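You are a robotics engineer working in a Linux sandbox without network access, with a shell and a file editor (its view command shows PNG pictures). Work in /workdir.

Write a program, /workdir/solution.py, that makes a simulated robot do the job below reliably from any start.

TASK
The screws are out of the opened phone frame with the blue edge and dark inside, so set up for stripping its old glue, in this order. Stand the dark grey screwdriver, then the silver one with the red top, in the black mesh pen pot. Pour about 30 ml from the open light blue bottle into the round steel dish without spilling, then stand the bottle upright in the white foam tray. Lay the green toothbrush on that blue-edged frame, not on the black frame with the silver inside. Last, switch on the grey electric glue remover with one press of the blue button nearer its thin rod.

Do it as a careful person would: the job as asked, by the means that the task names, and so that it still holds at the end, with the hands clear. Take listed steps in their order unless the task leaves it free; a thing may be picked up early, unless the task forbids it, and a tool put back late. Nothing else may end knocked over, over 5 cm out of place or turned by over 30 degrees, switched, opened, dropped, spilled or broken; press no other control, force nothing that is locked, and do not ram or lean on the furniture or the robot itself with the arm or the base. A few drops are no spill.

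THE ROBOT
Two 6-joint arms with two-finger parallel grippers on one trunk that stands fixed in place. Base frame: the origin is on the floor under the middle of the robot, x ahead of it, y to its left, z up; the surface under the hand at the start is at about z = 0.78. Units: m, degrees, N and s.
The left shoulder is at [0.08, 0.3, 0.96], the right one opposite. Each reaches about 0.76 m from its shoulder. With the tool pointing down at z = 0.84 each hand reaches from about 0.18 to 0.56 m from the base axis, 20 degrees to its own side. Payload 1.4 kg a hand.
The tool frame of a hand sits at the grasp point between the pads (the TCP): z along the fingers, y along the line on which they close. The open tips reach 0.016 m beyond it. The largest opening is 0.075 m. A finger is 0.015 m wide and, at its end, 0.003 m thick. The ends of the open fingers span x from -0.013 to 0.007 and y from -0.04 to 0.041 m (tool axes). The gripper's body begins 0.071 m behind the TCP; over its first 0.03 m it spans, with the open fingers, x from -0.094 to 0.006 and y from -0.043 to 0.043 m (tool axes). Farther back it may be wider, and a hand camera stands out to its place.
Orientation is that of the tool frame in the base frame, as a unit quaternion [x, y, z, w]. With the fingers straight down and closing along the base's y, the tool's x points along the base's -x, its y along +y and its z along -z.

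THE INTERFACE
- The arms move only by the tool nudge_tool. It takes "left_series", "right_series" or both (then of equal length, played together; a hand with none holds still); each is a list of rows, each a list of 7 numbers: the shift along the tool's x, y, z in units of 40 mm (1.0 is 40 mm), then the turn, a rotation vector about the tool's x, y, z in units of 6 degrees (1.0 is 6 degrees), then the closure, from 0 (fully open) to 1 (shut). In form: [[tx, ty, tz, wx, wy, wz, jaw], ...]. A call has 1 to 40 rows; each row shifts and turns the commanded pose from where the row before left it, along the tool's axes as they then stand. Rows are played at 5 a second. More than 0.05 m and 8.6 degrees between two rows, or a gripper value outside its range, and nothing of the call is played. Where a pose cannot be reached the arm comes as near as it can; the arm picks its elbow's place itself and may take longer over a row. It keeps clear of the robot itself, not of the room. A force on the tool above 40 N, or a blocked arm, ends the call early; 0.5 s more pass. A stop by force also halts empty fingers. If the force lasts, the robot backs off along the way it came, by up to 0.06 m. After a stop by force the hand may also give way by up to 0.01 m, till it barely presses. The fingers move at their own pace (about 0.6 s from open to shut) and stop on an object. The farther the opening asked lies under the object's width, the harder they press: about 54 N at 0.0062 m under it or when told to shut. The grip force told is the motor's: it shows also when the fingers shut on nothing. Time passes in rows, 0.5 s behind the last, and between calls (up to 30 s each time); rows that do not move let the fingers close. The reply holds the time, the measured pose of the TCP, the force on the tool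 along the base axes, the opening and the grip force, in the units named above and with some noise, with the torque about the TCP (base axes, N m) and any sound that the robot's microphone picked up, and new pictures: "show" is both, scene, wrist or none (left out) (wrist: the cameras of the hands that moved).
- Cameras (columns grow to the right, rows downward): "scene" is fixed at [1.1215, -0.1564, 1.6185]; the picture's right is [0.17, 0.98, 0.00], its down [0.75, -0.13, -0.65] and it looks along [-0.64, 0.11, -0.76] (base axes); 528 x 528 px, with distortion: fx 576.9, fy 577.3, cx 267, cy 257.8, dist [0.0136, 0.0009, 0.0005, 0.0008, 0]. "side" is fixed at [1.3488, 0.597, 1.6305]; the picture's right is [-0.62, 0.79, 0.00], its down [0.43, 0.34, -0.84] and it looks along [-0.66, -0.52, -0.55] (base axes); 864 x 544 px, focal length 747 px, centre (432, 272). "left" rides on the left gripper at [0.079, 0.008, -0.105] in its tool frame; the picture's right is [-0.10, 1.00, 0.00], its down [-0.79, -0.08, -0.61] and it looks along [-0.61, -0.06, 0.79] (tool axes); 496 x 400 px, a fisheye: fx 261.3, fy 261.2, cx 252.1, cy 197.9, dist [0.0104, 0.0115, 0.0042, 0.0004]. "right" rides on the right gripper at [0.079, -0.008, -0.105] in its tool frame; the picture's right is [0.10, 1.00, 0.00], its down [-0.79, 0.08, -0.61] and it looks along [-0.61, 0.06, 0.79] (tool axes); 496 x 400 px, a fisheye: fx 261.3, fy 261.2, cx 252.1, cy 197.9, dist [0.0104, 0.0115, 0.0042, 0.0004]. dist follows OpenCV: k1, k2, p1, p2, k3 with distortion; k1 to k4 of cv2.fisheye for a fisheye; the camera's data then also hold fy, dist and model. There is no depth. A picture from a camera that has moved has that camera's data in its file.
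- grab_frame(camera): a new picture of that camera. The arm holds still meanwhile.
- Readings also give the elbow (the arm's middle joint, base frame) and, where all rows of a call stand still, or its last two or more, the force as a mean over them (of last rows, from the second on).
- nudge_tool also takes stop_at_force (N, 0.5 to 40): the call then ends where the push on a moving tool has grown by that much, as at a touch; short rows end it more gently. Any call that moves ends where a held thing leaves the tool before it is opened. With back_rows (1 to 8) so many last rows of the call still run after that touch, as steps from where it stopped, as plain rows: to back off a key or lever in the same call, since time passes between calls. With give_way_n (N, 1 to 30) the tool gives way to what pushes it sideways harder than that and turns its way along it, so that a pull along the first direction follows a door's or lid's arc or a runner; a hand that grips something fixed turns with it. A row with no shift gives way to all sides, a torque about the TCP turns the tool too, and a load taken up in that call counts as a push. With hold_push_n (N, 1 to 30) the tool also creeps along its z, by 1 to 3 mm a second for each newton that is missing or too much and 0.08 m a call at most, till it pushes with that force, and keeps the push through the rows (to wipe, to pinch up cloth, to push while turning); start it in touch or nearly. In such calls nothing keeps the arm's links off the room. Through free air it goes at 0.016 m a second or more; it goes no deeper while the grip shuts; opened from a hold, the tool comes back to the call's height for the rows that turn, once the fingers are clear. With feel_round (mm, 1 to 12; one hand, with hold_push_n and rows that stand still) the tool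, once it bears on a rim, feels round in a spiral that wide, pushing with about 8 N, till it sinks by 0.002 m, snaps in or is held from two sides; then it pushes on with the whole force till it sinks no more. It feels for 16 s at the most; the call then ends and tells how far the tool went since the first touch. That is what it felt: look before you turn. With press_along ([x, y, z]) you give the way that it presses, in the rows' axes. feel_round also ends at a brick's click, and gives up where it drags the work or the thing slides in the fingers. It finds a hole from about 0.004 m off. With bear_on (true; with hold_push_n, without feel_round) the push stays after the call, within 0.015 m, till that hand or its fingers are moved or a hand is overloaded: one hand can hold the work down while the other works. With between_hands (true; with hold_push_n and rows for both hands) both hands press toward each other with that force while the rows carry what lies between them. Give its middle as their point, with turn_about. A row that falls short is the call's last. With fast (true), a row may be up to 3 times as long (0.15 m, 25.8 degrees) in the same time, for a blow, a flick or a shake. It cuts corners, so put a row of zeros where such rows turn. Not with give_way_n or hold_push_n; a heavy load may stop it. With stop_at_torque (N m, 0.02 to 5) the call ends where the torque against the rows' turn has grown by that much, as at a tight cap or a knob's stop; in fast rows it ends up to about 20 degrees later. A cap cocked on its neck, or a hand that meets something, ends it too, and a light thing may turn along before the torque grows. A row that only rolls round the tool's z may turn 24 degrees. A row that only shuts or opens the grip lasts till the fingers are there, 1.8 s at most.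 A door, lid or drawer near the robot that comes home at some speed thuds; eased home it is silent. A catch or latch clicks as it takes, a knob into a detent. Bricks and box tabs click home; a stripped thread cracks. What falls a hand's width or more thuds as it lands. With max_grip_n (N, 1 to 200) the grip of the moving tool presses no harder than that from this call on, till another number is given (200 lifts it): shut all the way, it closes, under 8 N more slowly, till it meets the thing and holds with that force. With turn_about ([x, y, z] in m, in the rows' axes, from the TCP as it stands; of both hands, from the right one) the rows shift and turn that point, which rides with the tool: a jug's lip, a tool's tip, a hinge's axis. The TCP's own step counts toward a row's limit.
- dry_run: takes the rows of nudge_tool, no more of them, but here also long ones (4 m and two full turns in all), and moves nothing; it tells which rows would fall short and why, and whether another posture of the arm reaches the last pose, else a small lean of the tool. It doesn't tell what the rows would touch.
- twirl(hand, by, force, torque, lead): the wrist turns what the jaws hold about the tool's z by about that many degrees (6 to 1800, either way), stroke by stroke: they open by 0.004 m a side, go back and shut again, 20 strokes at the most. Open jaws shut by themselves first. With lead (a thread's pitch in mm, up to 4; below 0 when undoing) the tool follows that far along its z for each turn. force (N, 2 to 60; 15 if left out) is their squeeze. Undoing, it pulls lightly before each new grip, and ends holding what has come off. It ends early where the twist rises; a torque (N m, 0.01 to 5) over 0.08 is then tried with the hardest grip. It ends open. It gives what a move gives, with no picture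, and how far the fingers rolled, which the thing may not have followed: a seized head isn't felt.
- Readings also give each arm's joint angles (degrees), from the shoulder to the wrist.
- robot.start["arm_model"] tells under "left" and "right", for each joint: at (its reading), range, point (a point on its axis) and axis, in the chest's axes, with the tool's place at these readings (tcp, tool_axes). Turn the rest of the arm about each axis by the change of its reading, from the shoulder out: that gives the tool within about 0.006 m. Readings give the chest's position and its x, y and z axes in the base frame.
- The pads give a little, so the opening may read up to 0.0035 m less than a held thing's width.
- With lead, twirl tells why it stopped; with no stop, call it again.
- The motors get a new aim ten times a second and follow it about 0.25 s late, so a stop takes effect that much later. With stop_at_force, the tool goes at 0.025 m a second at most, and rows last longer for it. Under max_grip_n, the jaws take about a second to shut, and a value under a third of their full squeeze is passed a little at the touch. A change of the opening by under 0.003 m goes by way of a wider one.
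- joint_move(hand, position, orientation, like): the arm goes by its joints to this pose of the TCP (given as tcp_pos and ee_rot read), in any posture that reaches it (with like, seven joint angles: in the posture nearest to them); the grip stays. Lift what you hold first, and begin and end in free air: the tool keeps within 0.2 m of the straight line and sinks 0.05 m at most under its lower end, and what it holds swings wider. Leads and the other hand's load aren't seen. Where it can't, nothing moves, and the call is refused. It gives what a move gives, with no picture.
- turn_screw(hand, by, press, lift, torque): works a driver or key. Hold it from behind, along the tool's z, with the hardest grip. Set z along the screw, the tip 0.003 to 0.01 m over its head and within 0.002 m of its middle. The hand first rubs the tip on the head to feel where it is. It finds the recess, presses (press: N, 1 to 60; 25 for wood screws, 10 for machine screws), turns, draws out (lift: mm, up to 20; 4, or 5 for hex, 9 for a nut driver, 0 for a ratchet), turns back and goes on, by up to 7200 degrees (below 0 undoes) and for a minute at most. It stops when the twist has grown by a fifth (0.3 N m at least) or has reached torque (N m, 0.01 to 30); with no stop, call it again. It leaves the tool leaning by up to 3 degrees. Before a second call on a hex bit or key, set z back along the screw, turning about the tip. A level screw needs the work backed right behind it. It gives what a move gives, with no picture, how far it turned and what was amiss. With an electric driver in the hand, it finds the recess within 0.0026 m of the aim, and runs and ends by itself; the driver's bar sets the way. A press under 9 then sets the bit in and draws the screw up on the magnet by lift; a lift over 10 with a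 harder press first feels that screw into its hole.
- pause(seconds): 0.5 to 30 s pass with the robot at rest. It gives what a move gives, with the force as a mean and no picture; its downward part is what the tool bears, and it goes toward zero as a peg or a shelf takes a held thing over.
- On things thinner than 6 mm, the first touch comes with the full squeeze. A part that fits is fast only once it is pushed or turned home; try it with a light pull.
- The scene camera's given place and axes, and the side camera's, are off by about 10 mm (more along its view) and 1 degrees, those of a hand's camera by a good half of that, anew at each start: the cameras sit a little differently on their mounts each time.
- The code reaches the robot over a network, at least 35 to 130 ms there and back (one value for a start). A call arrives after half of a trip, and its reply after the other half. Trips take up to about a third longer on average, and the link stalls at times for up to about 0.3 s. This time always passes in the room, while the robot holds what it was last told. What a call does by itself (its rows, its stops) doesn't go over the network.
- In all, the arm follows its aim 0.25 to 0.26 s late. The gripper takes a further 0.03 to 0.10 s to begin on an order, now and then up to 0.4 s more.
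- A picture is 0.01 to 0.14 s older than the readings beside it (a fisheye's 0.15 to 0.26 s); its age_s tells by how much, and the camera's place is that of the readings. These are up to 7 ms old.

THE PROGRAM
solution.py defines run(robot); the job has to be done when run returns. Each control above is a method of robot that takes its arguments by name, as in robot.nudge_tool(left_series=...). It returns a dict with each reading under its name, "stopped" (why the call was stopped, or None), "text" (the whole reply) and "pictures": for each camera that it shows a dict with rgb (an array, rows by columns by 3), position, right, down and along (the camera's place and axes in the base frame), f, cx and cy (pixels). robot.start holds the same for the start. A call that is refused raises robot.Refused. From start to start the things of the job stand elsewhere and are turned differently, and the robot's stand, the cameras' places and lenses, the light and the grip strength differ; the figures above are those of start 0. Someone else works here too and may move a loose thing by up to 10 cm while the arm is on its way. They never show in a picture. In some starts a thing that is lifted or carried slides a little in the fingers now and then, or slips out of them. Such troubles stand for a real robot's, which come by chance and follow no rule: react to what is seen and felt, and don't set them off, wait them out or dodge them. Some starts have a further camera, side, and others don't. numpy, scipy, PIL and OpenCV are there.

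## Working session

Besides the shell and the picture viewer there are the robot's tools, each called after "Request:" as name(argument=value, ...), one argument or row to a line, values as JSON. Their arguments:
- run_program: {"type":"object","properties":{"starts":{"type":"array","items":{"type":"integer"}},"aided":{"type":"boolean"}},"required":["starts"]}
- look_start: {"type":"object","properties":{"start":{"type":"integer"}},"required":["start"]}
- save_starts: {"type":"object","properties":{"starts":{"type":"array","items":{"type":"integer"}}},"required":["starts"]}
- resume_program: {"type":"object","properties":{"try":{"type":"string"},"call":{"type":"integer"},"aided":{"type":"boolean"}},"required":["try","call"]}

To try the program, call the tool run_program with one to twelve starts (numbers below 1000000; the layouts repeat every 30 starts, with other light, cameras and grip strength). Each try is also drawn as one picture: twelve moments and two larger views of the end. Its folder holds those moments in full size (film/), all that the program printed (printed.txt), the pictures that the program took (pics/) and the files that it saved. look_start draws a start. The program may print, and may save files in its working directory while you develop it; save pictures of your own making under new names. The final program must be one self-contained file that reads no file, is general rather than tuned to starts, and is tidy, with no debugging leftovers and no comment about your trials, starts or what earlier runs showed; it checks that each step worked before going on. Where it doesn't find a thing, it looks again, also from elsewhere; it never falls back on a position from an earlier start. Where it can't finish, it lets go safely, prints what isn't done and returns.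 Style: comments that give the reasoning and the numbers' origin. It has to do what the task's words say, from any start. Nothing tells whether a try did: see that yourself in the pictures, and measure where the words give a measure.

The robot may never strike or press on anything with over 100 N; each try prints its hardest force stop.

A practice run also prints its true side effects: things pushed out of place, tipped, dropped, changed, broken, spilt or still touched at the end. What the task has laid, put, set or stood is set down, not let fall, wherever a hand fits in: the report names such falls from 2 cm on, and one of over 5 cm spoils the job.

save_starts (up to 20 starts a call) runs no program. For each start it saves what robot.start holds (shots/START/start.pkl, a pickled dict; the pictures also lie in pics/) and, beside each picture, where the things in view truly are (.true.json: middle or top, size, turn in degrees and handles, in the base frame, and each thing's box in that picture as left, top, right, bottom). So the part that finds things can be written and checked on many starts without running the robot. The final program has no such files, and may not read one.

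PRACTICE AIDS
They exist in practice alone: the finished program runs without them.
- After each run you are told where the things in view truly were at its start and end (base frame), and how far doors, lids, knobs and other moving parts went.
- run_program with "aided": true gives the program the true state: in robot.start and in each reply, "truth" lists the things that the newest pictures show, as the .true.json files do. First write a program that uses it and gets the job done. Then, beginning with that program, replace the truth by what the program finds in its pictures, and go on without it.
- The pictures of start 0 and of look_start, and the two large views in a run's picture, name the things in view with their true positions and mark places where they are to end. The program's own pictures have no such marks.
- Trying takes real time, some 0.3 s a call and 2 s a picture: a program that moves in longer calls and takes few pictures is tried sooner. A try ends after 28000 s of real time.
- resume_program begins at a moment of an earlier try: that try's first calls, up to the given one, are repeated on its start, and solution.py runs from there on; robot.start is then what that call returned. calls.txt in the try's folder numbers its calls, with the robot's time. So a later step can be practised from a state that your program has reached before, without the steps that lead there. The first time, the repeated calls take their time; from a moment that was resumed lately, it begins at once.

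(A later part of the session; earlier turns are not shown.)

```bash
cd /workdir; cat src/d_sight.py
```

```text
# ---------------------------------------------------------------------------
# Finding things: each is a set of coloured patches in space, fitted to all pictures at once
# ---------------------------------------------------------------------------

def spots(xs, ys, z):
    """Sample points as rows of x, y, z and a sideways shift, which only round outlines need."""
    return np.stack(combinations(xs, ys, z, 0.0), 1)


def ring(radii, z, x=0.0, count=24):
    angle, radius = combinations(np.arange(count) * 2 * np.pi / count, radii)
    return np.stack(np.broadcast_arrays(x + radius * np.cos(angle), radius * np.sin(angle), z, 0.0), 1)


def border(x, y, z):
    along = np.linspace(-0.9, 0.9, 9)
    return np.vstack([spots(x * along, [-y, y], z), spots([-x, x], y * along[::2], z)])


def flanks(xs, aside):
    """Points on both sides of the x axis, as it is seen."""
    return np.stack(combinations(xs, 0.0, 0.0, [-aside, aside]), 1)


def skirt(points):
    """Points beside a rim. From one side the thing's wall hides them, so its foot may stand in."""
    return np.array([points, points * [1, 1, 0, 1]])


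def opposite(points):
    """Points round the end of an upright thing. It hides half of them, so those across from them may stand in."""
    return np.array([points, points * [-1, -1, 1, 1]]) + [0, 0, 0, 1e-6]   # which makes them an outline


def lathe(axis, places, radii):
    """Points just inside and just outside the outline of a round part, from wherever it is seen."""
    along = np.linspace(places[0], places[-1], 3 + int((places[-1] - places[0]) / 0.007))
    radius = np.interp(along, places, radii)
    centres = along[:, None] * np.eye(3)[axis]
    inner = np.maximum(radius - 0.0015, 0)
    return [np.vstack([np.c_[centres, sign * aside] for aside in asides for sign in (-1, 1)])
            for asides in ((inner, 0.35 * inner), (radius + 0.0015, radius + 0.0035))]


def rod(axis, places, radii):
    """Balls that fill a round thing."""
    along = np.linspace(places[0], places[-1], 2 + int((places[-1] - places[0]) / 0.008))
    return balls(along[:, None] * np.eye(3)[axis], np.interp(along, places, radii))


class Model:
    """A kind of thing. Its look is made of patches that have a colour (+1) or must not have it (-1).

    The first patch surrounds the model's origin, or the point `level` above it; the search starts
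    there and tries so many `turns`. A thing to be carried has a `shape`, and a tall one a `tube`.
    It is best seen from the two `slants` (radians off the vertical).
    """

    def __init__(self, name, patches, level=0.007, rest=np.eye(4), axis=0, turns=1,
                 shape=np.zeros((1, 4)), tube=None, spills=False, slants=(0.0, 0.6)):
        self.name, self.patches, self.level, self.axis, self.turns = name, patches, level, axis, turns
        self.shape, self.tube, self.spills, self.slants = shape, tube, spills, slants
        self.rest = shift(z=BENCH) @ rest   # its pose when it rests on the bench at the base's origin

    def lying(self, x, y, yaw):
        return shift(x, y) @ turn("z", yaw) @ self.rest

    def rate(self, patch, frames, views):
        """How well one patch fits, from 0 to 1, for each of these poses of the thing."""
        points, shade, sign = patch
        layers, points = len(points) if points.ndim == 3 else 1, points.reshape(-1, 4)
        centres = apply(frames, points[:, :3]).astype(np.float32)
        total = weights = 0
        for view in views:
            where, worth = centres, view.detail(frames[:, :3, 3])
            if points[:, 3].any():   # an outline is only good when it is seen from the side
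                across = np.cross(frames[:, :3, self.axis], unit(frames[:, :3, 3] - view.eye))
                where = centres + (points[:, 3:] * unit(across)[:, None]).astype(np.float32)
                worth = worth * (1.0 if isinstance(view, TopView) else (across ** 2).sum(1))
            seen = view.sample(view.tones, where)
            seen = seen.reshape(len(frames), layers, -1, 4)
            weight = seen[..., 3].min(1) * worth[:, None]
            total = total + (weight * (sign * (likeness(seen, shade) - 0.5)).max(1)).sum(1)
            weights = weights + weight.sum(1)
        return 0.5 + total / (weights + 0.01 * weight.shape[1])   # what no picture shows is undecided

    def score(self, frames, views):
        """The harmonic mean over the patches, which one bad patch pulls down."""
        return 1 / np.mean([1 / (0.1 + self.rate(patch, frames, views)) for patch in self.patches], 0) - 0.1

    def fit(self, posed, guess, spread, views, rounds=7):
        """Improve the numbers from which `posed` makes a pose, by trying random ones near the best."""
        random, spread = np.random.default_rng(0), np.array(spread, float)
        first, scale = guess, spread + 1e-9
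        for _ in range(rounds):
            trials = guess + spread * random.normal(size=(50 * len(spread), len(spread)))
            # What the pictures leave open stays as it was guessed.
            cost = 0.004 * np.square((trials - first) / scale).sum(1) - self.score(posed(*trials.T), views)
            elite = trials[np.argsort(cost)[:5 * len(spread)]]
            guess, spread = elite.mean(0), 0.3 * spread + 0.8 * elite.std(0)
        return self.score(posed(*guess)[None], views)[0], guess

    def sift(self, cells, views, top, budget):
        """Rows of x, y, turn and cost for the promising poses on these cells; each patch weeds out more.

        The top view is enough for flat things. It smears the tall, round ones, but those need no turns.
        """
        cell, yaw = combinations(np.arange(len(cells)), np.arange(self.turns) * 2 * np.pi / self.turns)
        guesses, flat = np.c_[cells[cell, :2], yaw, 0 * yaw], self.turns > 1
        views, least = ([top], 0.2) if flat else (views, 0.45)
        for points, shade, sign in self.patches:
            if flat:
                points = points.reshape(-1, 4)
                points = points[abs(points[:, 2] + self.rest[2, 3] - top.grid[0, 0, 2]) < 0.013]
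            if len(points) and len(guesses):
                # While there are many guesses, some of the points will do. An odd stride takes both sides.
                stride = int(points.size * len(guesses) * len(views) / budget) | 1
                rate = self.rate((points[..., ::stride, :], shade, sign), self.lying(*guesses.T[:3]), views)
                guesses[:, 3] += 1 / (0.1 + rate)
                guesses = guesses[rate > least]
        return guesses

    def candidates(self, views, top):
        """The most promising places and turns that differ from each other."""
        cells = top.grid[::2, ::2][(top.on_bench & (likeness(top.tones, self.patches[0][1]) > 0.3))[::2, ::2]]
        parts = 1 + len(cells) * self.turns // 20000   # which keeps the memory small
        budget = (6e6 if self.turns > 1 else 12e6) / parts
        guesses = np.vstack([self.sift(cells[k::parts], views, top, budget) for k in range(parts)])
        guesses = guesses[np.argsort(guesses[:, 3]), :3]
        distinct = []
        while len(guesses) and len(distinct) < 8:
            distinct.append(guesses[0])
            guesses = guesses[(np.linalg.norm(guesses[:, :2] - guesses[0, :2], axis=1) > 0.02)
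                              | (np.cos(guesses[:, 2] - guesses[0, 2]) < 0.5)]
        return distinct

    def refit(self, frame, views, spread=0.002, rounds=7):
        """The best score and resting pose near this one."""
        place = frame[:3, 3]
        views = sorted(views, key=lambda view: -view.detail(place) * view.sample(view.usable, place[None])[0])[:6]
        spread = [spread, spread, 12 * spread] if self.turns > 1 else [2 * spread, 2 * spread, 0]
        score, guess = self.fit(self.lying, np.r_[place[:2], heading(frame)], spread, views, rounds)
        return score, self.lying(*guess)

    def find(self, views, top):
        """Scores and poses at which the thing may be resting on the bench, the best first."""
        rough = [self.refit(self.lying(*guess), views, 0.004, 3) for guess in self.candidates(views, top)]
        rough.sort(key=lambda fit: -fit[0])
        return sorted((self.refit(frame, views) for _, frame in rough[:3]), key=lambda fit: -fit[0])


class TopView(View):
    """The bench as from straight above, sharp at one height: the median of each cell's best views."""

    CELL = 0.0015

    def __init__(self, views, level, low, high):
        self.grid = plan_grid(*(np.arange(low[k], high[k], self.CELL) for k in (0, 1)), BENCH + level)
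        self.frame = shift(x=2.0, z=1000.0)   # a hair toward the scene camera, so that outlines agree with it
        self.tones = np.concatenate([self.median(views, strip) for strip in np.array_split(self.grid, 16)])
        ground = cv2.erode(self.shows(GROUND).astype(np.uint8), np.ones((9, 9)))
        self.on_bench = np.zeros(ground.shape, np.uint8)
        if ground.any():
            cv2.fillConvexPoly(self.on_bench, cv2.convexHull(cv2.findNonZero(ground)), 1)
        self.on_bench = cv2.dilate(self.on_bench, np.ones((31, 31))) > 0

    @staticmethod
    def median(views, cells):
        seen = np.array([view.sample(view.tones, cells.astype(np.float32)) for view in views])
        weights = seen[..., 3] * [view.detail(cells) for view in views]
        seen = np.take_along_axis(seen, np.argsort(-weights, 0)[:5, ..., None], 0)
        count = (seen[..., 3] > 0.99).sum(0)
        seen = np.sort(np.where(seen[..., 3:] > 0.99, seen, 9), 0)
        tones = np.take_along_axis(seen, np.maximum(count - 1, 0)[None, ..., None] // 2, 0)[0]
        tones[..., 3] = count > 0
        return tones

    def pixels(self, points):
        return ((points - self.grid[0, 0]) / self.CELL)[..., 1::-1]

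    def detail(self, points):
        return np.ones(points.shape[:-1])


def round_part(axis, places, radii, shade, stout=1.0):
    """The two patches of a round part: its colour inside its outline, and not just outside."""
    inside, outside = lathe(axis, places, radii)
    return [(inside, shade, 1), (outside * [1, 1, 1, stout], shade, -1)]


def tip_surround(x):
    """Bare ground on both sides of a screwdriver's bit, which ends at x, and beyond it."""
    return (np.vstack([spots(x - np.array([0, 0.006, 0.012, 0.018]), [-0.005, 0.005], 0.004),
                       spots(x + np.array([0.004, 0.007]), 0, 0)]) * [1, 1, 0, 1], GROUND, 1)


# All sizes are measured in close pictures of the things. The screwdrivers' x runs toward the tip,
# and their wide caps tilt them by 2 degrees.
GREY_DRIVER = Model("dark grey screwdriver", [
    *round_part(0, [-0.023, 0.023, 0.031], [0.0062, 0.0062, 0.003], DARK), tip_surround(0.053),
    *round_part(0, [-0.052, -0.026], [0.0045, 0.0045], DARK), (flanks(np.linspace(-0.02, 0.03, 6), 0.011), GROUND, 1),
    (flanks([-0.064, -0.06, -0.056], 0.0068), DARK, 1),
    (spots(np.linspace(0.035, 0.05, 5), 0, 0), GROUND, -1)], rest=shift(z=0.0068) @ turn("y", 0.035), turns=90,
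    shape=rod(0, [-0.06, -0.05, 0.023, 0.034, 0.053], [0.009, 0.006, 0.006, 0.002, 0.002]))
SILVER_DRIVER = Model("silver screwdriver", [
    (flanks([-0.003, 0, 0.003], 0.0058), RED, 1), *round_part(0, [0.009, 0.062], [0.0047, 0.0047], SILVER),
    tip_surround(0.133), *round_part(0, [0.064, 0.07, 0.091, 0.103], [0.0047, 0.0057, 0.0057, 0.003], SILVER),
    (flanks([-0.008, 0.008], 0.0065), RED, -1),
    (spots(np.linspace(0.108, 0.13, 6), 0, 0), GROUND, -1)], rest=shift(z=0.0085) @ turn("y", 0.035), turns=90,
    shape=rod(0, [0.0, 0.01, 0.095, 0.106, 0.133], [0.0075, 0.005, 0.006, 0.002, 0.002]))
# The toothbrush is 11 mm thick one way and 15 mm the other, and may lie either way.
TOOTHBRUSH = Model("green toothbrush", [
    *round_part(0, [-0.029, 0.0, 0.025], [0.0055, 0.006, 0.0045], GREEN, 1.25),
    *round_part(0, [-0.074, -0.033], [0.0055, 0.0055], DARK, 1.2),
    (lathe(0, [-0.09, -0.078], [0.004, 0.0055])[0], GREEN, 1),
    (spots(np.linspace(0.03, 0.05, 5), 0, 0), GREEN, 1)], rest=shift(z=0.006), turns=90,
    shape=rod(0, [-0.09, 0.09], [0.008, 0.008]))
POT = Model("pen pot", [
    (ring([0.015, 0.036], 0.003), DARK, 1), (skirt(ring([0.0425, 0.046], 0.098)), DARK, -1),
    (ring(0.039, 0.096, count=48), DARK, 1), (ring([0.0425, 0.045], 0.099), DARK, -1),
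    (skirt(ring(0.05, 0.098)), GROUND, 1)], tube=(0.04, 0.098, 0.003))
# The bottle's label covers one side from 62 mm up. Its neck is black inside. Seen from steeply
# above, its sides mirror the bench.
BOTTLE = Model("light blue bottle", [
    (np.stack(combinations(0.0, 0.0, np.linspace(0.008, 0.048, 9), [-0.0145, 0.0145]), 1), LIGHT_BLUE, 1),
    (lathe(2, [0.01, 0.088], [0.0183, 0.0183])[1], LIGHT_BLUE, -1), (ring(0.01, 0.016, count=8), LIGHT_BLUE, 1),
    (ring([0.003, 0.007], 0.118, count=12), LIGHT_BLUE + BLACK, 1), (opposite(ring(0.012, 0.122)), LIGHT_BLUE + BLACK, -1),
    (opposite(ring(0.022, 0.0)), LIGHT_BLUE, -1)], 0.028, axis=2, spills=True, slants=(0.7, 0.85),
    shape=rod(2, [0.012, 0.09, 0.108, 0.116], [0.019, 0.019, 0.011, 0.011]), tube=(0.019, 0.123, 0.019))
DISH = Model("steel dish", [
    (ring([0.008, 0.02], 0.015), SILVER, 1), (ring([0.039, 0.043], 0.025), STEEL, 1),
    (skirt(ring(0.047, 0.025)), STEEL, -1), (skirt(ring([0.049, 0.055], 0.025)), GROUND, 1)], 0.028,
    tube=(0.046, 0.025, 0.046))
TRAY = Model("white foam tray", [
    *((spots(xs, [-0.025, 0, 0.025], 0.005), WHITE, 1) for xs in ([-0.04, 0, 0.04], [-0.072, -0.06], [0.06, 0.072])),
    (border(0.087, 0.043, 0.014), SILVER, 1), (skirt(border(0.092, 0.048, 0.014)), SILVER, -1),
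    (skirt(border(0.097, 0.053, 0.014)), GROUND, 1)], turns=60)
FRAME = Model("blue-edged phone frame", [
    (spots(np.linspace(-0.035, 0.034, 6), [-0.02, 0, 0.02], 0.005), DARK, 1),
    (spots(np.linspace(-0.06, 0.06, 13), [-0.0305, 0.0305], 0.007), SILVER, 1),
    (spots(0.041, np.linspace(-0.024, 0.024, 9), 0.006), SILVER, 1),
    (spots([-0.056, -0.05, 0.049, 0.053], [-0.015, 0, 0.015], 0.005), DARK, 1),
    (border(0.085, 0.042, 0.008), GROUND, 1)], turns=90)
# Its origin lies under the power button; the rod points along x and the other button is 42 mm back.
REMOVER = Model("glue remover", [
    (ring(0.0035, 0.028, count=12), BLUE, 1), (ring(0.0035, 0.028, -0.042, 12), BLUE, 1),
    (np.vstack([ring(radius, 0.028, x, 8) for x in (0, -0.042) for radius in (0.008, 0.011)]), BLUE, -1),
    (spots([-0.072, -0.066, -0.06, -0.054], [-0.006, 0, 0.006], 0.026), STEEL, 1),
    (spots([0.035, 0.045, 0.055], [-0.006, 0.006], 0.014), GROUND, 1),
    (spots(np.linspace(0.025, 0.08, 12), 0, 0.014), GROUND, -1)], 0.028, turns=72)
THINGS = [GREY_DRIVER, SILVER_DRIVER, TOOTHBRUSH, POT, BOTTLE, DISH, TRAY, FRAME, REMOVER]


def face(radii, x):
    """Rings on a screwdriver's end."""
    return ring(radii, x, count=16)[:, [2, 0, 1, 3]]


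# The same things as they look in their places. In the pot, the caps' faces show: the grey driver's
# is light with a dark edge, and the silver one's is red. Both have a dark cross in the middle.
POTTED = {
    GREY_DRIVER: Model(GREY_DRIVER.name, [
        (face([0.004, 0.005], -0.066), CAP, 1), (face(0.009, -0.065), CAP, -1),
        (spots(np.linspace(-0.045, 0.02, 12), 0, 0), DARK, 1)]),
    SILVER_DRIVER: Model(SILVER_DRIVER.name, [
        (face([0.0045, 0.006], -0.004), CRIMSON, 1), (face(0.0105, -0.001), CRIMSON, -1)])}
LAID_BRUSH = Model(TOOTHBRUSH.name, [TOOTHBRUSH.patches[k] for k in (0, 1, 2, 4, 5)], rest=shift(z=0.017), turns=90)
STOOD_BOTTLE = Model(BOTTLE.name, BOTTLE.patches, 0.028, shift(z=0.004), axis=2, slants=BOTTLE.slants)
```

```bash
cd /workdir; cat src/e_gauge.py src/f_cell.py
```

```text
# ---------------------------------------------------------------------------
# Measuring how a thing has slid in the fingers, and what is in the dish
# ---------------------------------------------------------------------------

# The screwdrivers beyond the fingers: places along them, and their radii there.
OUTLINES = {GREY_DRIVER: ([-0.05, -0.026, -0.023, 0.023, 0.031, 0.033, 0.052],
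                          [0.0045, 0.0045, 0.0062, 0.0062, 0.003, 0.0016, 0.001]),
            SILVER_DRIVER: ([0.034, 0.062, 0.07, 0.091, 0.103, 0.112, 0.132],
                            [0.0047, 0.0047, 0.0057, 0.0057, 0.003, 0.0016, 0.001])}


def driver_slide(model, views, hold):
    """How a held screwdriver has swung about the fingertips; the first view is the hand's own.

    Each camera alone is easily misled by other edges, but they agree only on the true outline.
    """
    places, radii = OUTLINES[model]
    along = np.linspace(places[0], places[-1], 50)
    radius = np.interp(along, places, radii)[:, None]
    angles = np.radians(np.arange(-70, 71, 2))
    slides = shift(z=0.011) @ turn("y", angles) @ shift(z=-0.011)
    frames, scores = views[0].tool @ slides @ hold, []
    aside, askew = combinations(np.linspace(-0.004, 0.004, 9), np.linspace(-0.05, 0.05, 7))   # a camera's error
    errors = (aside[:, None] + askew[:, None] * (along - along[0]))[:, None, :, None]
    for view in views:
        across = unit(np.cross(frames[:, :3, 0], frames[:, :3, 3] - view.eye))[:, None]
        axis = apply(frames, along[:, None] * [1, 0, 0]) + across * errors
        pixel = max(apart(view.frame, frames[0]) / view.lens["f"], 0.0006)
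        step = np.min([np.linalg.norm(view.sample(view.smooth, axis + side * (radius + pixel))
                                      - view.sample(view.smooth, axis + side * np.maximum(radius - pixel, 0)), axis=-1)
                       for side in (across, -across)], 0)
        scores.append((step / (step + 25)).mean(-1).max(0))
    scores = np.mean(scores, 0)
    note("swing", np.degrees(angles[scores.argmax()]), scores.max(), scores.max() - scores[abs(angles) < 0.08].max(), views)  #D
    # The true outline scores about 0.55 and a wrong one under 0.4.
    return slides[scores.argmax()] if scores.max() > scores[abs(angles) < 0.08].max() + 0.1 else np.eye(4)


def bottle_slide(view, hold):
    """How the held bottle has slid, by its outline in the hand's camera: along the pads, and turning between them."""
    eye = apply(inverse(view.tool @ hold), view.eye[None])[0]
    toward = unit(eye * [1, 1, 0])
    across, edges = np.cross(UP, toward), []   # points on the outline, each with the way out
    # The body up to the fingers, then the shoulder and the neck, which show between them.
    for z in np.r_[0.004:inverse(hold)[2, 3] - 0.016:0.002, 0.095:0.104:0.002, 0.108:0.119:0.002]:
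        radius, slope = np.interp(z, [0.09, 0.102, 0.105, 0.106], [0.0182, 0.012, 0.0112, 0.0086]), 0.52 * (0.09 < z < 0.105)
        ahead = (radius - slope * (eye[2] - z)) / (eye @ toward)   # where the line of sight grazes it
        for sign in (-1, 1):
            out = sign * np.sqrt(1 - ahead ** 2) * across + ahead * toward
            edges.append((z * UP + radius * out, unit(out + slope * UP)))
    for z, radius, out, count in ((0.0, 0.0168, -UP, 20), (0.12, 0.0086, UP, 10)):   # the foot and the lip
        half = np.sign((z * UP - eye) @ out) * toward   # the half of the circle that sticks out
        edges += [(z * UP + radius * (np.sin(a) * across + np.cos(a) * half), out) for a in np.linspace(-1, 1, count)]
    points, outs = np.array(edges).swapaxes(0, 1)
    pairs = np.vstack([points - 0.0006 * outs, points + 0.0006 * outs])
    usual = np.array([0.018, 0.014, 0.4, 0.003, 0.05])   # down, outward and turned; then the fingers' play

    def slides(down, outward, angle):
        along = np.multiply.outer(outward, np.cross([0, 1, 0], hold[:3, 2])) - np.multiply.outer(down, hold[:3, 2])
        return pose(position=along) @ turn("y", angle)

    def cost(numbers):
        bottles = view.tool @ shift(y=numbers[3]) @ slides(*numbers[:3]) @ turn(hold[:3, :3] @ toward, numbers[4]) @ hold
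        step = np.linalg.norm(np.subtract(*np.split(view.sample(view.smooth, apply(bottles, pairs)), 2, 1)), axis=-1)
        # A step of 40 in colour is a fair edge, and a stronger one counts little more.
        return 0.02 * np.square(numbers.T / usual).sum(1) - (step / (step + 40)).mean(1)

    # Its weight can draw it twice as far down, till the fingers are at its shoulder.
    best = differential_evolution(cost, np.c_[-usual, usual * [2, 1, 1, 1, 1]], strategy="rand1bin", mutation=0.5,
                                  recombination=0.9, popsize=60, tol=0.002, seed=0, polish=False,
                                  updating="deferred", vectorized=True)
    note("slide", -best.fun, slides(*best.x[:3]), np.degrees(best.x[2]))  #D
    # The true outline scores 0.55 or more, and a wrong one under 0.45.
    return slides(*best.x[:3]) if -best.fun > 0.47 else np.eye(4)


class Gauge:
    """Measures the clear liquid in the dish by how far refraction lifts the shiny edge of its floor."""

    # The inside as radius and height over the floor, measured in close pictures:
    # a flat floor, a fillet, and a sloping wall up to the rim.
    INSIDE = np.array([[0.0, 0.0], [0.0328, 0.0], [0.0355, 0.0009], [0.0376, 0.0033], [0.0445, 0.0233]])
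    RIM, INDEX = 0.045, 1.38   # the rim's outer radius; the refractive index of isopropyl alcohol

    def __init__(self, view, dish, known):
        """Take a picture with a `known` amount as the reference. Later ones must be from the same place."""
        self.camera, self.lookout = view.camera, pose(position=-dish[:3, 3]) @ view.tool
        self.depths = np.linspace(0, 0.015, 151)
        areas = np.pi * np.interp(self.depths[1:], *self.INSIDE[1:, ::-1].T) ** 2
        self.volumes = 1e6 * self.depths[1] * np.r_[0, np.cumsum(areas)]
        self.reference = self.edges(view, self.rim(view, dish), np.interp(known, self.volumes, self.depths))

    def rim(self, view, dish):
        """The middle of the rim as this very picture shows it, to a fraction of a pixel."""
        centre, outward = dish[:3, 3] + DISH.tube[1] * UP, ring(1.0, 0.0, count=120)[:, :3]
        for reach in (0.008, 0.003, 0.002):
            steps = np.linspace(-reach, reach, 41)
            colours = view.sample(view.smooth, centre + outward[:, None] * (self.RIM + steps)[:, None])
            # Going outward, grey steel turns to orange: the bench, or its mirror image in the outer wall.
            rise = ndimage.gaussian_filter1d(colours[..., 0] - colours[..., 2], 0.008 / reach, order=1)
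            rays = centre + self.RIM * outward - view.eye
            slopes = outward - UP * ((outward * rays).sum(1) / rays[:, 2])[:, None]
            found, move = steps[rise.argmax(1)], np.zeros(3)
            for tolerance in (reach, 0.001, 0.0004, 0.0004):
                weight = rise.max(1).clip(0) / (1 + ((found - slopes @ move) / tolerance) ** 2)
                move = np.linalg.lstsq(slopes * weight[:, None], found * weight, rcond=None)[0]
            centre = centre + move
        return centre

    def edges(self, view, rim, depth):
        """How the brightness changes across the far fillet, looked up where this depth would show it."""
        radii = np.linspace(0.029, 0.0392, 52)
        heights = np.interp(radii, *self.INSIDE.T)
        angles = np.arctan2(*(rim - view.eye)[1::-1]) + np.linspace(-1.1, 1.1, 100)[:, None]
        points = rim + np.stack(np.broadcast_arrays(radii * np.cos(angles), radii * np.sin(angles),
                                                    heights - self.INSIDE[-1, 1]), -1)
        rays = unit(points - view.eye)
        bent = np.sqrt(self.INDEX ** 2 - 1 + rays[..., 2] ** 2)   # Snell's law
        lift = np.maximum(depth - heights, 0) * (1 / abs(rays[..., 2]) - 1 / bent)
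        shade = view.sample(view.tones, points + lift[..., None] * rays * [1, 1, 0])[..., 0]
        return unit(ndimage.gaussian_filter1d(shade.mean(0), 1.5, order=1))

    def read(self, view, dish):
        """The millilitres in the dish, and how well (0 to 1) its floor then matches the reference."""
        rim = self.rim(view, dish)
        matches = [self.edges(view, rim, depth) @ self.reference for depth in self.depths]
        return self.volumes[np.argmax(matches)], max(matches)


# ---------------------------------------------------------------------------
# Getting to know the bench
# ---------------------------------------------------------------------------

class Cell:
    """The robot at its bench: both arms, the calibration and the obstacles."""

    def __init__(self, robot):
        self.robot, self.room = robot, Room()
        self.survey = Survey({side: Chain(robot.start, side) for side in SIDES})
        self.arms = {side: Arm(robot, side, self.survey, self.room) for side in SIDES}
        self.arms["left"].other, self.arms["right"].other = self.arms["right"], self.arms["left"]
        self.fixed = [camera for camera in ("scene", "side") if camera in robot.start["pictures"]]

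    def overview(self):
        """New pictures from the fixed cameras."""
        return [self.survey.place(View(camera, self.robot.grab_frame(camera=camera)["pictures"][camera]))
                for camera in self.fixed]

    def park(self, arm):
        if apart(arm.tool, arm.rest) > 0.03:
            arm.travel(arm.rest)

    def rise(self, arm):
        """Leave the start posture. Nothing is known of the bench yet, so the way is upward."""
        rest, straight = arm.chain.backward(arm.rest), arm.chain.backward(shift(z=0.04) @ arm.tool)
        # A tightly folded arm has its camera against itself: it leans back as a whole and stretches its wrist.
        folded = arm.q + np.radians([[0, -12, 0, 0, 0, 0], [0, -12, 0, -15, 0, 0]])
        for first in (straight[None], folded):
            # The elbow has to open before the wrist bends.
            path = np.vstack([first, np.r_[rest[:3], min(first[-1, 3], rest[3]), rest[4:]], rest])
            if not np.isnan(path).any() and arm.allowed(path):
                return arm.drive(path)
        self.park(arm)

    def look_round(self, arm, count):
        """Take pictures of the bench from postures as unlike each other as possible."""
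        survey = self.survey
        mine = [view for view in survey.views if view.camera == arm.side]
        tried = [np.nan_to_num(arm.chain.backward(view.tool)) for view in mine]
        size = 2500
        tools = (shift(*arm.chain.base[:2]) @ turn("z", arm.random.uniform(-1.3, 1.3, size))
                 @ shift(x=arm.random.uniform(0.25, 0.55, size), z=BENCH + arm.random.uniform(0.14, 0.36, size))
                 @ turn("y", -arm.random.uniform(-0.1, 0.7, size)) @ turn("x", arm.random.uniform(-0.45, 0.45, size))
                 @ DOWN @ turn("z", arm.random.uniform(-1.6, 1.6, size)))
        q = arm.chain.backward(tools)
        good = arm.slack(q) > 0.12
        good[good] = arm.gap(q[good], FULL_OPEN) > 0.035
        tools, q = tools[good], q[good]
        # How many of the marks near this arm each picture would show, within 0.45 m and 45 degrees.
        marks = survey.marks[np.linalg.norm(survey.marks - arm.chain.base, axis=1) < 0.72]
        lines = apply(inverse(tools @ inverse(mine[0].tool) @ mine[0].frame), marks)
        far = np.linalg.norm(lines, axis=-1)
        shown = ((far < 0.45) & (lines[..., 2] > 0.7 * far) & (lines[..., 1] < 0)).sum(1)
        good = shown >= np.percentile(shown, 60)
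        tools, q, chosen = tools[good], q[good], []
        for _ in range(count):
            unlike = np.linalg.norm((q[:, None] - np.array(tried)) * [1.3, 1.3, 1, 1, 1.3, 0.7], axis=-1).min(1)
            chosen.append(unlike.argmax())
            tried.append(q[chosen[-1]])
        arm.opening, views = FULL_OPEN, []
        while chosen:
            nearest = min(chosen, key=lambda k: abs(q[k] - arm.q).max())
            chosen.remove(nearest)
            arm.travel(tools[nearest])
            views.append(survey.add(arm.look()))
        return views

    def get_bearings(self):
        """Calibrate the cameras and the arms, and map the obstacles."""
        pictures = self.robot.start["pictures"]
        for arm in self.arms.values():
            self.rise(arm)
        for view in self.overview():
            self.survey.add(view)
        for side, arm in self.arms.items():
            told = pose(Rotation.from_quat(self.robot.start[side + "_ee_rot"]).as_matrix(),
                        self.robot.start[side + "_tcp_pos"])
            self.survey.add(View(side, pictures[side], told, self.robot.start[side + "_grip_width"]))
        for side, arm in self.arms.items():
            self.look_round(arm, 4)             # above everything that could stand there
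            self.room.carve(self.survey.views)
            self.look_round(arm, 3)             # lower, now that the obstacles are known
            self.survey.find_tips([view for view in self.survey.views if view.camera == side][1:])
            self.park(arm)
        self.room.carve(self.survey.views)

    def watch(self):
        """New pictures from the fixed cameras, without what the arms hide."""
        bulk = np.vstack([arm.bulk() for arm in self.arms.values()])
        return [view.hide(bulk) for view in self.overview()]

    def viewpoint(self, arms, point, slant, leeway=1.1, far=0.19, avoid=()):
        """An arm and its pose for a close view of a point: `slant` off the vertical, unlike those in `avoid`."""
        options = []
        for size, reach in ((1500, (1, 1.6)), (20000, (1, 1.6)), (20000, (1.4, 2.0)), (20000, (1.9, 2.6))):
            for arm in arms:
                draw = arm.random.uniform
                slants = draw(max(slant - leeway, 0), min(slant + leeway, 1.1), size * (12 if arm.thing else 1))[:60000]
                swing, roll = draw(-np.pi, np.pi, (2, len(slants)))
                ray, away = turn("z", swing) @ turn("y", slants), far * draw(*reach, len(slants))
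                # The point is to lie in the picture's upper half, clear of the fingers and beside any load.
                beside = draw(0.45, 0.6, len(slants)) * np.sign(draw(-1, 1, len(slants))) * bool(arm.thing)
                tools = (pose(position=point) @ ray @ shift(z=away) @ turn("z", roll)
                         @ DOWN @ turn("x", beside) @ turn("y", 0.36) @ shift(-0.079, 0, 0.105))
                q = arm.chain.backward(tools)
                cost = (abs(slants - slant) + 4 * away + 0.1 * abs(q - arm.q).max(1) + 0.3 * bool(arm.thing)
                        + 6 * np.max([0 * away] + [ray[:, :3, 2] @ unit(view.eye - point) - 0.8 for view in avoid], 0))
                good = np.flatnonzero((arm.slack(q) > 0.08) & (arm.lean(tools) < SAFE_TILT))
                good = good[np.argsort(cost[good])[:600]]
                good = good[arm.gap(q[good], None if arm.thing else FULL_OPEN) > 0.03] if len(good) else good
                options += [(cost[k], arm, tools[k]) for k in good[:1]]
            if options:
                return min(options, key=lambda option: option[0])[1:]
        raise Setback("no hand can get a close view")

    def peek(self, point, slant=0.0, **options):
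        """A close picture of a point, by whichever hand has the better view."""
        with self.room.wary():
            low = [arm for arm in self.arms.values() if arm.gap(arm.q) < 0.01]
        for arm in low:
            self.park(arm)
        with self.room.wary():
            arm, tool = self.viewpoint(self.arms.values(), point, slant, **options)
            self.park(arm.other)
            if not arm.thing:
                arm.opening = FULL_OPEN
            arm.travel(tool)
        return self.survey.tie(arm.look())
```

```bash
cd /workdir; cat src/g_ways.py
```

```text
# ---------------------------------------------------------------------------
# Ways to grasp and to put down. Each is a function of a few free numbers, with their bounds.
# ---------------------------------------------------------------------------

BOTTLE_LIP = np.array([0.009, 0, 0.12])
HOVER = 0.06      # how far short of a grasp the hand stops for a last look
ENTRY_TILT = 50   # degrees; pouring begins and ends here, well before anything flows


def optimise(merit, bounds, random):
    """The numbers with the highest merit: one wide random search, then variations on the best."""
    low, high = np.array(bounds, float).T
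    trials = random.uniform(low, high, (1000 * len(low), len(low)))
    for spread in np.geomspace(0.1, 0.012, 4 + len(low)):
        values = merit(trials.T)
        best = trials[np.argsort(-values)[:10]]
        if values.max() < -5:   # nothing is even within reach
            break
        trials = np.repeat(best, 20, 0) + spread * (high - low) * random.normal(size=(200, len(low)))
        leap = random.random(trials.shape) < 0.5 / len(low)
        trials = np.where(leap, random.uniform(low, high, trials.shape), np.clip(trials, low, high))
        trials[::20] = best
    return values.max(), best[0]


class Pinch:
    """Across a slim thing, with the hand tilted along it and the fingertips 1 mm over the bench."""

    def __init__(self, along, width, most_tilt):
        self.along, self.width, self.bounds = along, width, [(-min(most_tilt, 0.6), most_tilt), (0, 1)]

    def tools(self, frame, tilt, flip):
        middle = (frame @ shift(x=self.along))[..., :3, 3]
        # Where the thing's axis crosses a finger's two edges, from the corner at the straight one.
        # The tip is 10 mm wide and the other edge slants by 0.59.
        up = middle[..., 2] - BENCH - 0.001 + 0.01 * np.minimum(np.sin(tilt), 0)
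        ends = up * np.tan(tilt), (up - 0.01 * np.sin(tilt)) * np.tan(tilt - 0.59) - 0.01 * np.cos(tilt)
        return (pose(position=middle) @ turn("z", heading(frame) + np.pi * np.round(flip))
                @ shift(x=np.mean(ends, 0), z=-up) @ turn("y", -tilt) @ DOWN @ shift(x=-FINGER_EDGE, z=-TIP))

    def fingers(self, frame, views):
        """The opening and the sideways shift that fit between the thing and its neighbours."""
        half, edges = self.width / 2, []
        steps = half + np.arange(0.004, 0.024, 0.001)
        for sign in (-1, 1):
            points = apply(frame, plan_grid(self.along + np.array([-0.006, 0, 0.006]), sign * steps, 0))
            bare = np.max([view.sample(view.shows(GROUND), points).mean(0) for view in views], 0) > 0.5
            free = steps[np.argmin(np.r_[bare[:-1], False])]
            # The fingertip is 4 mm thick; it goes midway, but 3 to 9 mm from the thing.
            edges.append(sign * np.clip((half + free - 0.004) / 2, half + 0.003, half + 0.009))
        return edges[1] - edges[0], np.mean(edges)


class Clasp:
    """Round the bottle's body, slanting down from any side.

    The grip is above its centre of mass, so that a slide can only make it tilt less.
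    """

    width, bounds = 0.0365, [(-np.pi, np.pi), (0.8, 1.2), (0.06, 0.078)]

    def tools(self, frame, side, tilt, height):
        return (pose(position=frame[..., :3, 3]) @ turn("z", side) @ shift(z=height) @ turn("y", -tilt)
                @ DOWN @ shift(x=0.002, z=0.003))

    def fingers(self, frame, views):
        return FULL_OPEN, 0.0


# The screwdrivers are held at or just below their caps, so that their tips reach the pot's floor
# while the fingers are at its rim. To be turned round on the bench they are held in the middle.
GRASPS = {GREY_DRIVER: Pinch(-0.059, 0.0175, 0.75), SILVER_DRIVER: Pinch(0.026, 0.0094, 0.45),
          TOOTHBRUSH: Pinch(0.0, 0.015, 0.75), BOTTLE: Clasp()}
TURNING_GRASPS = {GREY_DRIVER: Pinch(0.005, 0.013, 0.6), SILVER_DRIVER: Pinch(0.05, 0.0094, 0.6)}


def standing(pot, model, direction, lean, spin, back, aside):
    """A screwdriver with its tip just over the pot's floor (4 mm thick), leaning toward `direction`."""
    return (pose(position=pot[:3, 3]) @ turn("z", direction) @ shift(-back, aside, 0.006) @ turn("y", lean)
            @ turn("z", spin) @ turn("y", np.pi / 2) @ shift(x=-model.shape[-1, 0]))


def into_pot(pot, model):
    """Leaning a little, so that the hand stays outside the rim. The tip goes in midway, where it has most room."""
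    def frames(*numbers):
        direction, lean, spin, back, aside = (np.asarray(number)[..., None] for number in numbers)
        rise = np.array([1, 0.25, 0])
        return shift(z=0.115 * rise) @ standing(pot, model, direction, lean, spin, back * (1 - rise), aside)
    aside = 0.0 if model is GREY_DRIVER else 0.022   # the second one goes beside the first
    return frames, [(-np.pi, np.pi), (0.2, 0.4), (-np.pi, np.pi), (0.005, 0.028), (-aside, aside)]


def onto_frame(frame):
    """Middle on middle and lengthwise, either way round; the frame's top is 11 mm over the bench."""
    def frames(flip, askew):
        laid = frame @ turn("z", np.pi * np.round(flip) + askew) @ shift(z=0.011 + 0.007)
        return laid[..., None, :, :] @ shift(z=np.array([0.04, 0]))
    return frames, [(0, 1), (-0.08, 0.08)]


def into_tray(tray):
    """Upright near the tray's middle; its floor is 4 mm over the bench."""
    def frames(along, spin):
        return (tray @ shift(x=along, z=0.003) @ turn("z", spin))[..., None, :, :] @ shift(z=np.array([0.05, 0]))
    return frames, [(-0.025, 0.025), (-np.pi, np.pi)]


def onto_bench(places):
    """Down onto one of these resting poses."""
    def frames(number):
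        return shift(z=np.array([0.05, 0])) @ places[np.asarray(number).astype(int)][..., None, :, :]
    return frames, [(0, len(places) - 0.01)]


def over_dish(dish):
    """Tilting about the lip, which stays 10 mm short of the dish's middle and as low as it can."""
    def frames(direction, spin, more_spin, height, tilts=(ENTRY_TILT, 65, 80, 96)):
        direction, spin, more_spin, height = (np.asarray(v)[..., None] for v in (direction, spin, more_spin, height))
        tilts = np.radians(tilts)
        # The foot stays 55 mm over the bench: the dish is 25 mm high and the arm may sag by 16 mm.
        lip = np.maximum(height, 0.055 + BOTTLE_LIP[2] * np.cos(tilts) + BOTTLE_LIP[0] * np.sin(tilts))
        return (pose(position=dish[:3, 3]) @ turn("z", direction) @ shift(x=-0.01, z=lip) @ turn("y", tilts)
                @ pose(position=-BOTTLE_LIP) @ turn("z", spin + more_spin * (tilts - 1.3)))
    return frames, [(-np.pi, np.pi), (-np.pi, np.pi), (-0.6, 0.6), (0.066, 0.09)]


def stream_gap(tools, bottles):
    """How far the falling liquid stays beyond the fingers' tips or their slanted edges."""
    stream = apply(bottles, BOTTLE_LIP[None] * UP) - np.array([0.015, 0.035, 0.06])[:, None] * UP
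    x, _, z = np.moveaxis(apply(inverse(tools), stream), -1, 0)
    return np.maximum(0.64 * z - 0.77 * x - 0.012, z - TIP).min((-1, -2))


def release_width(model):
    """How far the fingers open to let go: no wider than needed, as the pot's rim is close."""
    return 0.06 if model is BOTTLE else GRASPS[model].width + 0.012


def lifted(model, tool):
    """The hand's pose once it has raised a thing clear of the bench; the bottle also has to clear the dish."""
    return shift(z=0.075 if model is BOTTLE else 0.04) @ tool


def withdrawal(model, run):
    """The poses by which the open hand leaves, after it has put a thing down along `run`."""
    return run[..., (-1, 0), :, :] @ shift(z=-0.05 if model is BOTTLE else -0.015)


def carrying_merit(arm, model, hold, ways, numbers, before=()):
    """The merit of taking a thing along these ways; `hold` is its pose in the hand."""
    legs, load, terms = list(before), carried(hold, model.shape), []
    for frames, bounds in ways:
        things, numbers = frames(*numbers[:len(bounds)]), numbers[len(bounds):]
        run = things @ inverse(hold)[..., None, :, :]
        legs.append((run, release_width(model), load, (model.name,)))
        if model.spills and things[0, -1, 2, 2] < 0.5:
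            terms.append(stream_gap(run[:, 2:], things[:, 2:]) / 0.016)
        else:
            legs.append((withdrawal(model, run), release_width(model), NOTHING, (model.name,)))
    return soft_least(np.array([arm.merit(legs), *terms]))


def fetching_merit(arm, model, frame, tool, opening, ways, numbers):
    """The merit of grasping a thing at `frame` with the hand at `tool`, and then taking it along these ways."""
    taking = np.stack([tool @ shift(z=-HOVER), tool, lifted(model, tool)], 1), opening, NOTHING, (model.name,)
    return carrying_merit(arm, model, inverse(tool) @ frame, ways, numbers, [taking])
```

```bash
cd /workdir; cat src/h_hands.py
```

```text
# ---------------------------------------------------------------------------
# Finding, taking and putting down
# ---------------------------------------------------------------------------

class Handler(Cell):
    SURE, FAIR = 0.8, 0.7                  # things score 0.85 and more in close pictures, look-alikes under 0.8
    EXTENT = (0.05, -0.9), (0.9, 0.7)      # the part of the bench that the arms can reach
    ROOMY = 0.33                           # a plan with this merit leaves the fingers some 6 mm

    def __init__(self, robot):
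        super().__init__(robot)
        self.places = {}   # model -> its pose, as last seen
        self.released = {}   # model -> the pose in which it left the hand, at its place or by a slip
        self.potted = {}   # screwdriver -> its pose from the pot's foot
        self.random = np.random.default_rng(0)

    # -- finding

    def remember(self, model, frame):
        self.places[model] = frame
        if model.tube:
            self.room.note_tube(model.name, frame[:2, 3], *model.tube)
        else:   # it is seen to lie in the open, so the low tents beside it are those over its flat neighbours
            self.room.flatten(apply(frame, model.shape[:, :3]).mean(0), 0.12, 0.075)
        for driver, inside in self.potted.items():
            self.room.shapes[driver.name] = carried(pose(position=self.places[POT][:3, 3]) @ inside, driver.shape)

    def take_stock(self):
        views = self.survey.views
        tops = {level: TopView(views, level, *self.EXTENT) for level in {model.level for model in THINGS}}
        for model in THINGS:
            for _, frame in model.find(views, tops[model.level])[:1]:
                self.remember(model, frame)

    def guesses(self, model):
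        """Where to look for a thing: where it was last, then what new and ever wider looks suggest."""
        if model in self.places:
            yield self.places[model]
        for wider in (0, 3):
            views = []
            for arm in self.arms.values():
                if wider and not arm.thing:
                    views += self.look_round(arm, wider)
                self.park(arm)
            views += self.watch()
            for score, frame in model.find(views, TopView(views, model.level, *self.EXTENT))[:2]:
                note("guess", model, score, frame)  #D
                if score > 0.45:
                    yield frame

    def nearby(self, model, guess, views, reach=0.16):
        """The best score and pose at the guess, or else within `reach` of it."""
        fits = [model.refit(guess, views, 0.003)]
        if fits[0][0] < self.SURE:
            top = TopView(views, model.level, guess[:2, 3] - reach - 0.04, guess[:2, 3] + reach + 0.04)
            fits += [fit for fit in model.find(views, top) if apart(fit[1], guess) < reach]
        return max(fits, key=lambda fit: fit[0])

    def inspect(self, model, guess):
        """A thing's score and pose in two new close pictures of the guess, and those pictures."""
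        middle, views = apply(guess, model.shape[:, :3]).mean(0), []
        if model.tube:
            self.room.tubes["guess"] = guess[:2, 3], *model.tube
        for slant in model.slants:
            views.append(self.peek(middle, slant, far=0.25 if model in (POT, BOTTLE) else 0.19, avoid=views))
        score, frame = self.nearby(model, guess, views)
        note("locate", model, score, frame, views)  #D
        # A find off to the side does not count: half of it may be out of sight.
        return score * (apart(frame, guess) < 0.02), frame, views

    def locate(self, model):
        """Where a thing is now, and the close pictures that show it."""
        def inspections():
            for guess in self.guesses(model):
                for _ in range(3):
                    score, frame, views = self.inspect(model, guess)
                    yield score, frame, views
                    # It may have been moved, perhaps between the two pictures.
                    score, guess = self.nearby(model, guess, views[-1:] + self.watch())
                    note("moved?", model, score, guess)  #D
                    if score < 0.6:
                        break

        # Poor light or the dark floor behind the bench's edge can leave no more than a fair likeness. That
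        # will do at the thing's last place, and within a shove of it if the whole bench has nothing better.
        best = 0, None
        for score, frame, views in inspections():
            moved = apart(frame, self.places[model]) if model in self.places else 0.1
            if score > (self.FAIR if moved < 0.012 else self.SURE):
                break
            best = max(best, (score * (moved < 0.12), frame), key=lambda fit: fit[0])
        else:
            score, frame, views = self.inspect(model, best[1]) if best[0] > self.FAIR else (0, None, None)
        self.room.tubes.pop("guess", None)
        if score < self.FAIR:
            raise Setback(f"the {model.name} is not to be found")
        self.remember(model, frame)
        return frame, views

    def still_there(self, model, views):
        score, frame = model.refit(self.places[model], views, 0.003)
        note("there?", model, score, drift(frame, self.places[model]), views)  #D
        return score > 0.57 and drift(frame, self.places[model]) < 0.009

    def check_neighbours(self, arm, *others):
        """Before a hand goes down: make sure that no tall thing, but for the `others`, has been moved into its way."""
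        here = arm.tool
        for model in {POT, BOTTLE}.intersection(self.places).difference(others):
            before = self.places[model]
            if apart(here @ shift(z=-0.08), before) < 0.32:
                score, frame = self.nearby(model, before, self.watch(), 0.115)   # things are moved by 10 cm at most
                note("near", model, apart(here @ shift(z=-0.08), before), score, apart(frame, before))  #D
                if score > 0.62 and apart(frame, before) > 0.02:
                    if apart(self.locate(model)[0], before) > 0.01:
                        raise Setback(f"the {model.name} has been moved")
                    self.park(arm.other)
                    arm.travel(here)

    def free_places(self, model):
        """Resting poses on the bare bench, with 25 mm of room all round."""
        top = TopView(self.watch(), 0.0, *self.EXTENT)
        parts, _ = ndimage.label(top.shows(BARE) == 0)
        bare = (parts == 0) | (np.bincount(parts.ravel())[parts] < 12)   # specks of dirt do not count
        room = ndimage.distance_transform_edt(bare, sampling=top.CELL).astype(np.float32)
        cells = top.grid[::12, ::12][room[::12, ::12] > 0.025]
        cell, yaw = combinations(np.arange(len(cells)), np.arange(16) * np.pi / 8)
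        places = model.lying(*cells[cell, :2].T, yaw)
        if len(places):
            places = places[(top.sample(room, apply(places, model.shape[:, :3])) - model.shape[:, 3]).min(1) > 0.02]
        return self.random.permutation(places)

    # -- planning

    def best_of(self, merit, bounds):
        """The random search can get stuck, so it starts anew while the plan is tight."""
        results = [optimise(merit, bounds, self.random)]
        while len(results) < 4 and -5 < max(value for value, _ in results) < 0.55:
            results.append(optimise(merit, bounds, self.random))
        return max(results, key=lambda result: result[0])

    def plan_grasp(self, model, grasp, frames, ways, opening):
        """How to take a thing so that these ways go best too: the merit, the arm and its pose.

        The thing may lie at any one of `frames`; the one that is best is returned last.
        """
        options, count = [], 1 + len(grasp.bounds)
        bounds = [(0, len(frames) - 0.01), *grasp.bounds] + [bound for _, more in ways for bound in more]
        for arm in self.arms.values():
            def merit(numbers):
                frame = frames[numbers[0].astype(int)]
                tool = grasp.tools(frame, *numbers[1:count])
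                return fetching_merit(arm, model, frame, tool, opening, ways, numbers[count:])
            value, numbers = self.best_of(merit, bounds)
            note("plan", model, arm.side, value, numbers)  #D
            frame = frames[int(numbers[0])]
            options.append((value, arm, grasp.tools(frame, *numbers[1:count]), frame))
        return max(options, key=lambda option: option[0])

    def plan_way(self, arm, way, usual):
        """Good numbers for a way, with the thing as it lies in the hand; the `usual` ones while they do."""
        def merit(numbers):
            return carrying_merit(arm, arm.thing, arm.hold, [way], numbers)

        if usual is not None and merit(usual[:, None])[0] > self.ROOMY:
            return usual
        value, numbers = self.best_of(merit, way[1])
        note("way", arm.thing, arm.side, value, numbers)  #D
        if value < 0.05:
            raise Setback(f"the {arm.thing.name} cannot get there as it is held")
        return numbers

    def turning_plan(self, model, frame, ways, opening):
        """How to lay a screwdriver on a free place from which it gets into the pot more easily."""
        places = self.free_places(model)
        if not len(places):
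            return -np.inf, None, None, None
        grasps = [(arm, TURNING_GRASPS[model].tools(frame, tilt, flip))
                  for arm in self.arms.values() for tilt in (-0.3, 0, 0.3, 0.55) for flip in (0, 1)]
        merits = np.array([fetching_merit(arm, model, frame, np.tile(tool, (len(places), 1, 1)), opening,
                                          [onto_bench(places)], [np.arange(len(places))]) for arm, tool in grasps])
        easy = merits.max(0) >= min(0.7, merits.max() - 0.1)
        second, _, _, place = self.plan_grasp(model, GRASPS[model], places[easy], ways, GRASPS[model].width + 0.018)
        merits = merits[:, drift(places, place).argmin()]
        return min(merits.max(), second), *grasps[merits.argmax()], place

    # -- taking

    def fetch(self, model, ways, may_turn=False):
        """Find a thing and take it in a way that suits what is to follow; returns the arm."""
        frame, views = self.locate(model)
        for arm in self.arms.values():
            self.park(arm)
        grasp = GRASPS[model]
        merit, arm, tool, _ = self.plan_grasp(model, grasp, frame[None], ways, grasp.fingers(frame, views)[0])
        if may_turn and merit < self.ROOMY:
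            turning = TURNING_GRASPS[model]
            better, turner, first, place = self.turning_plan(model, frame, ways, turning.fingers(frame, views)[0])
            if better > merit + 0.1:
                self.take(turner, first, model, turning, views)
                self.remember(model, self.deliver(turner, lambda _: onto_bench(place[None])))
                return self.fetch(model, ways)
        if merit < 0.1:
            raise Setback(f"no hand can take the {model.name} to its place")
        self.take(arm, tool, model, grasp, views)
        return arm

    def take(self, arm, tool, model, grasp, views):
        """Grasp a thing that has just been located in these views, and lift it."""
        frame = self.places[model]
        opening, aside = grasp.fingers(frame, views)
        hold = inverse(tool) @ frame
        self.park(arm.other)
        arm.opening = max(opening, 0.05)
        arm.travel(tool @ shift(z=-HOVER))
        self.check_neighbours(arm, model)
        view = arm.look()
        score, seen = model.refit(frame, [view], 0.004)
        note("hover", model, score, seen, drift(seen, frame), view)  #D
        if score < 0.6 or drift(seen, frame) > 0.015:
            raise Setback(f"the {model.name} is no longer where it was")
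        # This picture is taken in nearly the posture of the grasp, so it has the last word sideways.
        # Along its line of sight it can be a centimetre off, and the two earlier ones stand.
        across = tool[:3, 1] * ((seen @ inverse(hold) - tool)[:3, 3] @ tool[:3, 1])
        frame = pose(position=across) @ frame
        tool = pose(position=across + aside * frame[:3, 1]) @ tool
        arm.opening = opening
        arm.line(tool @ shift(z=-0.025))
        arm.settle(tool @ shift(z=-0.02), 0.002)
        miss = arm.settle(tool)
        note("down", model, miss, arm.tool)  #D
        if miss > 0.005:
            raise Setback(f"something is in the way of the fingers at the {model.name}")
        arm.grip(0.0)
        note("shut", model, arm.width, arm.look())  #D
        if not grasp.width - 0.0055 < arm.width < grasp.width + 0.004:   # the pads give by up to 3.5 mm
            raise Setback(f"the fingers did not close on the {model.name}")
        # The pads centre the thing and square it, so only its place between them is in question.
        actual = inverse(arm.tool) @ frame
        swing = turn("y", rotvec(actual @ inverse(hold))[1])
        arm.carry(model, pose((swing @ hold)[:3, :3], actual[:3, 3] * [1, 0, 1]))
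        self.room.tubes.pop(model.name, None)
        arm.line(lifted(model, arm.tool), GENTLE)
        self.check_hold(arm, arm.look())

    def check_hold(self, arm, view):
        """Make sure that the thing is still in the hand; returns whether it lies there as before."""
        model = arm.thing
        note("hold", model, arm.width, view, arm.hold)  #D
        if arm.width < 0.003:
            raise Setback(f"the {model.name} has slipped out of the fingers")
        if model is TOOTHBRUSH:   # it is held in the middle, so its weight cannot swing it
            return True
        slide = bottle_slide(view, arm.hold) if model is BOTTLE else driver_slide(model, [view, *self.overview()], arm.hold)
        if alike(slide, np.eye(4), 0.004, 0.07):   # three times the fits' scatter
            return True
        arm.carry(model, slide @ arm.hold)
        return False

    # -- putting down

    def approach(self, arm, way_to, target, numbers=None):
        """Bring the held thing to where its way to the target begins; returns that way and its numbers.

        On the way there the target may be moved or the thing may slide, so both are looked at again.
        """
        confirmed = target is None
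        for _ in range(5):
            way = way_to(self.places.get(target))
            self.park(arm.other)
            numbers = self.plan_way(arm, way, numbers)
            entry = way[0](*numbers)[0] @ inverse(arm.hold)
            arm.travel(entry)
            self.check_neighbours(arm, arm.thing, target)
            arm.settle(entry, 0.003)
            view = arm.look()
            if not self.check_hold(arm, view):
                continue
            if confirmed or self.still_there(target, [view, *self.watch()]):
                return way[0], numbers
            before = self.places[target]
            confirmed = drift(self.locate(target)[0], before) < 0.005   # then the arm only hid it
        raise Setback(f"the {arm.thing.name} cannot be lined up with its place")

    def deliver(self, arm, way_to, target=None):
        """Put the held thing down and withdraw; returns the pose in which it was let go."""
        model = arm.thing
        frames, numbers = self.approach(arm, way_to, target)
        run = frames(*numbers) @ inverse(arm.hold)
        arm.line(blend(run[-1], run[0], 0.008 / apart(run[-1], run[0])), GENTLE)
        miss = arm.settle(run[-1], 0.0015)
        view = arm.look()  #D
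        note("put", model, miss, arm.width, view)  #D
        if target: self.still_there(target, [view, *self.watch()])  #D
        # Some way may be missing because it has slid and touched down early. The bare bench holds no other surprise.
        if miss > 0.018 and target:
            raise Setback(f"the {model.name} met something on its way down")
        if miss > 0.004:
            arm.line(arm.tool, GENTLE)   # takes the push off, so that the opening hand does not drop
        arm.grip(release_width(model))
        arm.carry(None)
        for tool in withdrawal(model, run):
            arm.line(tool, GENTLE)
        return frames(*numbers)[-1]

    def recover(self):
        """After a setback: put down whatever is held, on a free place, and take both hands away."""
        for arm in self.arms.values():
            model = arm.thing
            if model and arm.width < 0.003:
                # It has slipped out, and is somewhere below the hand. It gets a wide berth till it is found.
                frame = self.released[model] = arm.tool @ arm.hold
                self.places[model] = model.lying(*frame[:2, 3], heading(frame))
                if model.tube:
                    self.room.tubes[model.name] = frame[:2, 3], model.tube[0] + 0.03, model.tube[1], 1.0
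                arm.carry(None)
            elif not model and arm.width < FULL_OPEN - 0.01:
                arm.grip(arm.width + 0.01)
            if arm.tool[2, 3] < BENCH + 0.13:
                try:
                    arm.line(shift(z=0.04 if arm.thing else 0.01) @ arm.tool @ shift(z=0 if arm.thing else -0.04), GENTLE)
                except Setback:
                    pass   # the way to the rest pose is planned from wherever the hand is
            self.park(arm)
        for arm in self.arms.values():
            model = arm.thing
            if model:
                way = onto_bench(np.array([self.places[model], *self.free_places(model)]))
                self.remember(model, self.deliver(arm, lambda _: way))
                self.park(arm)
```

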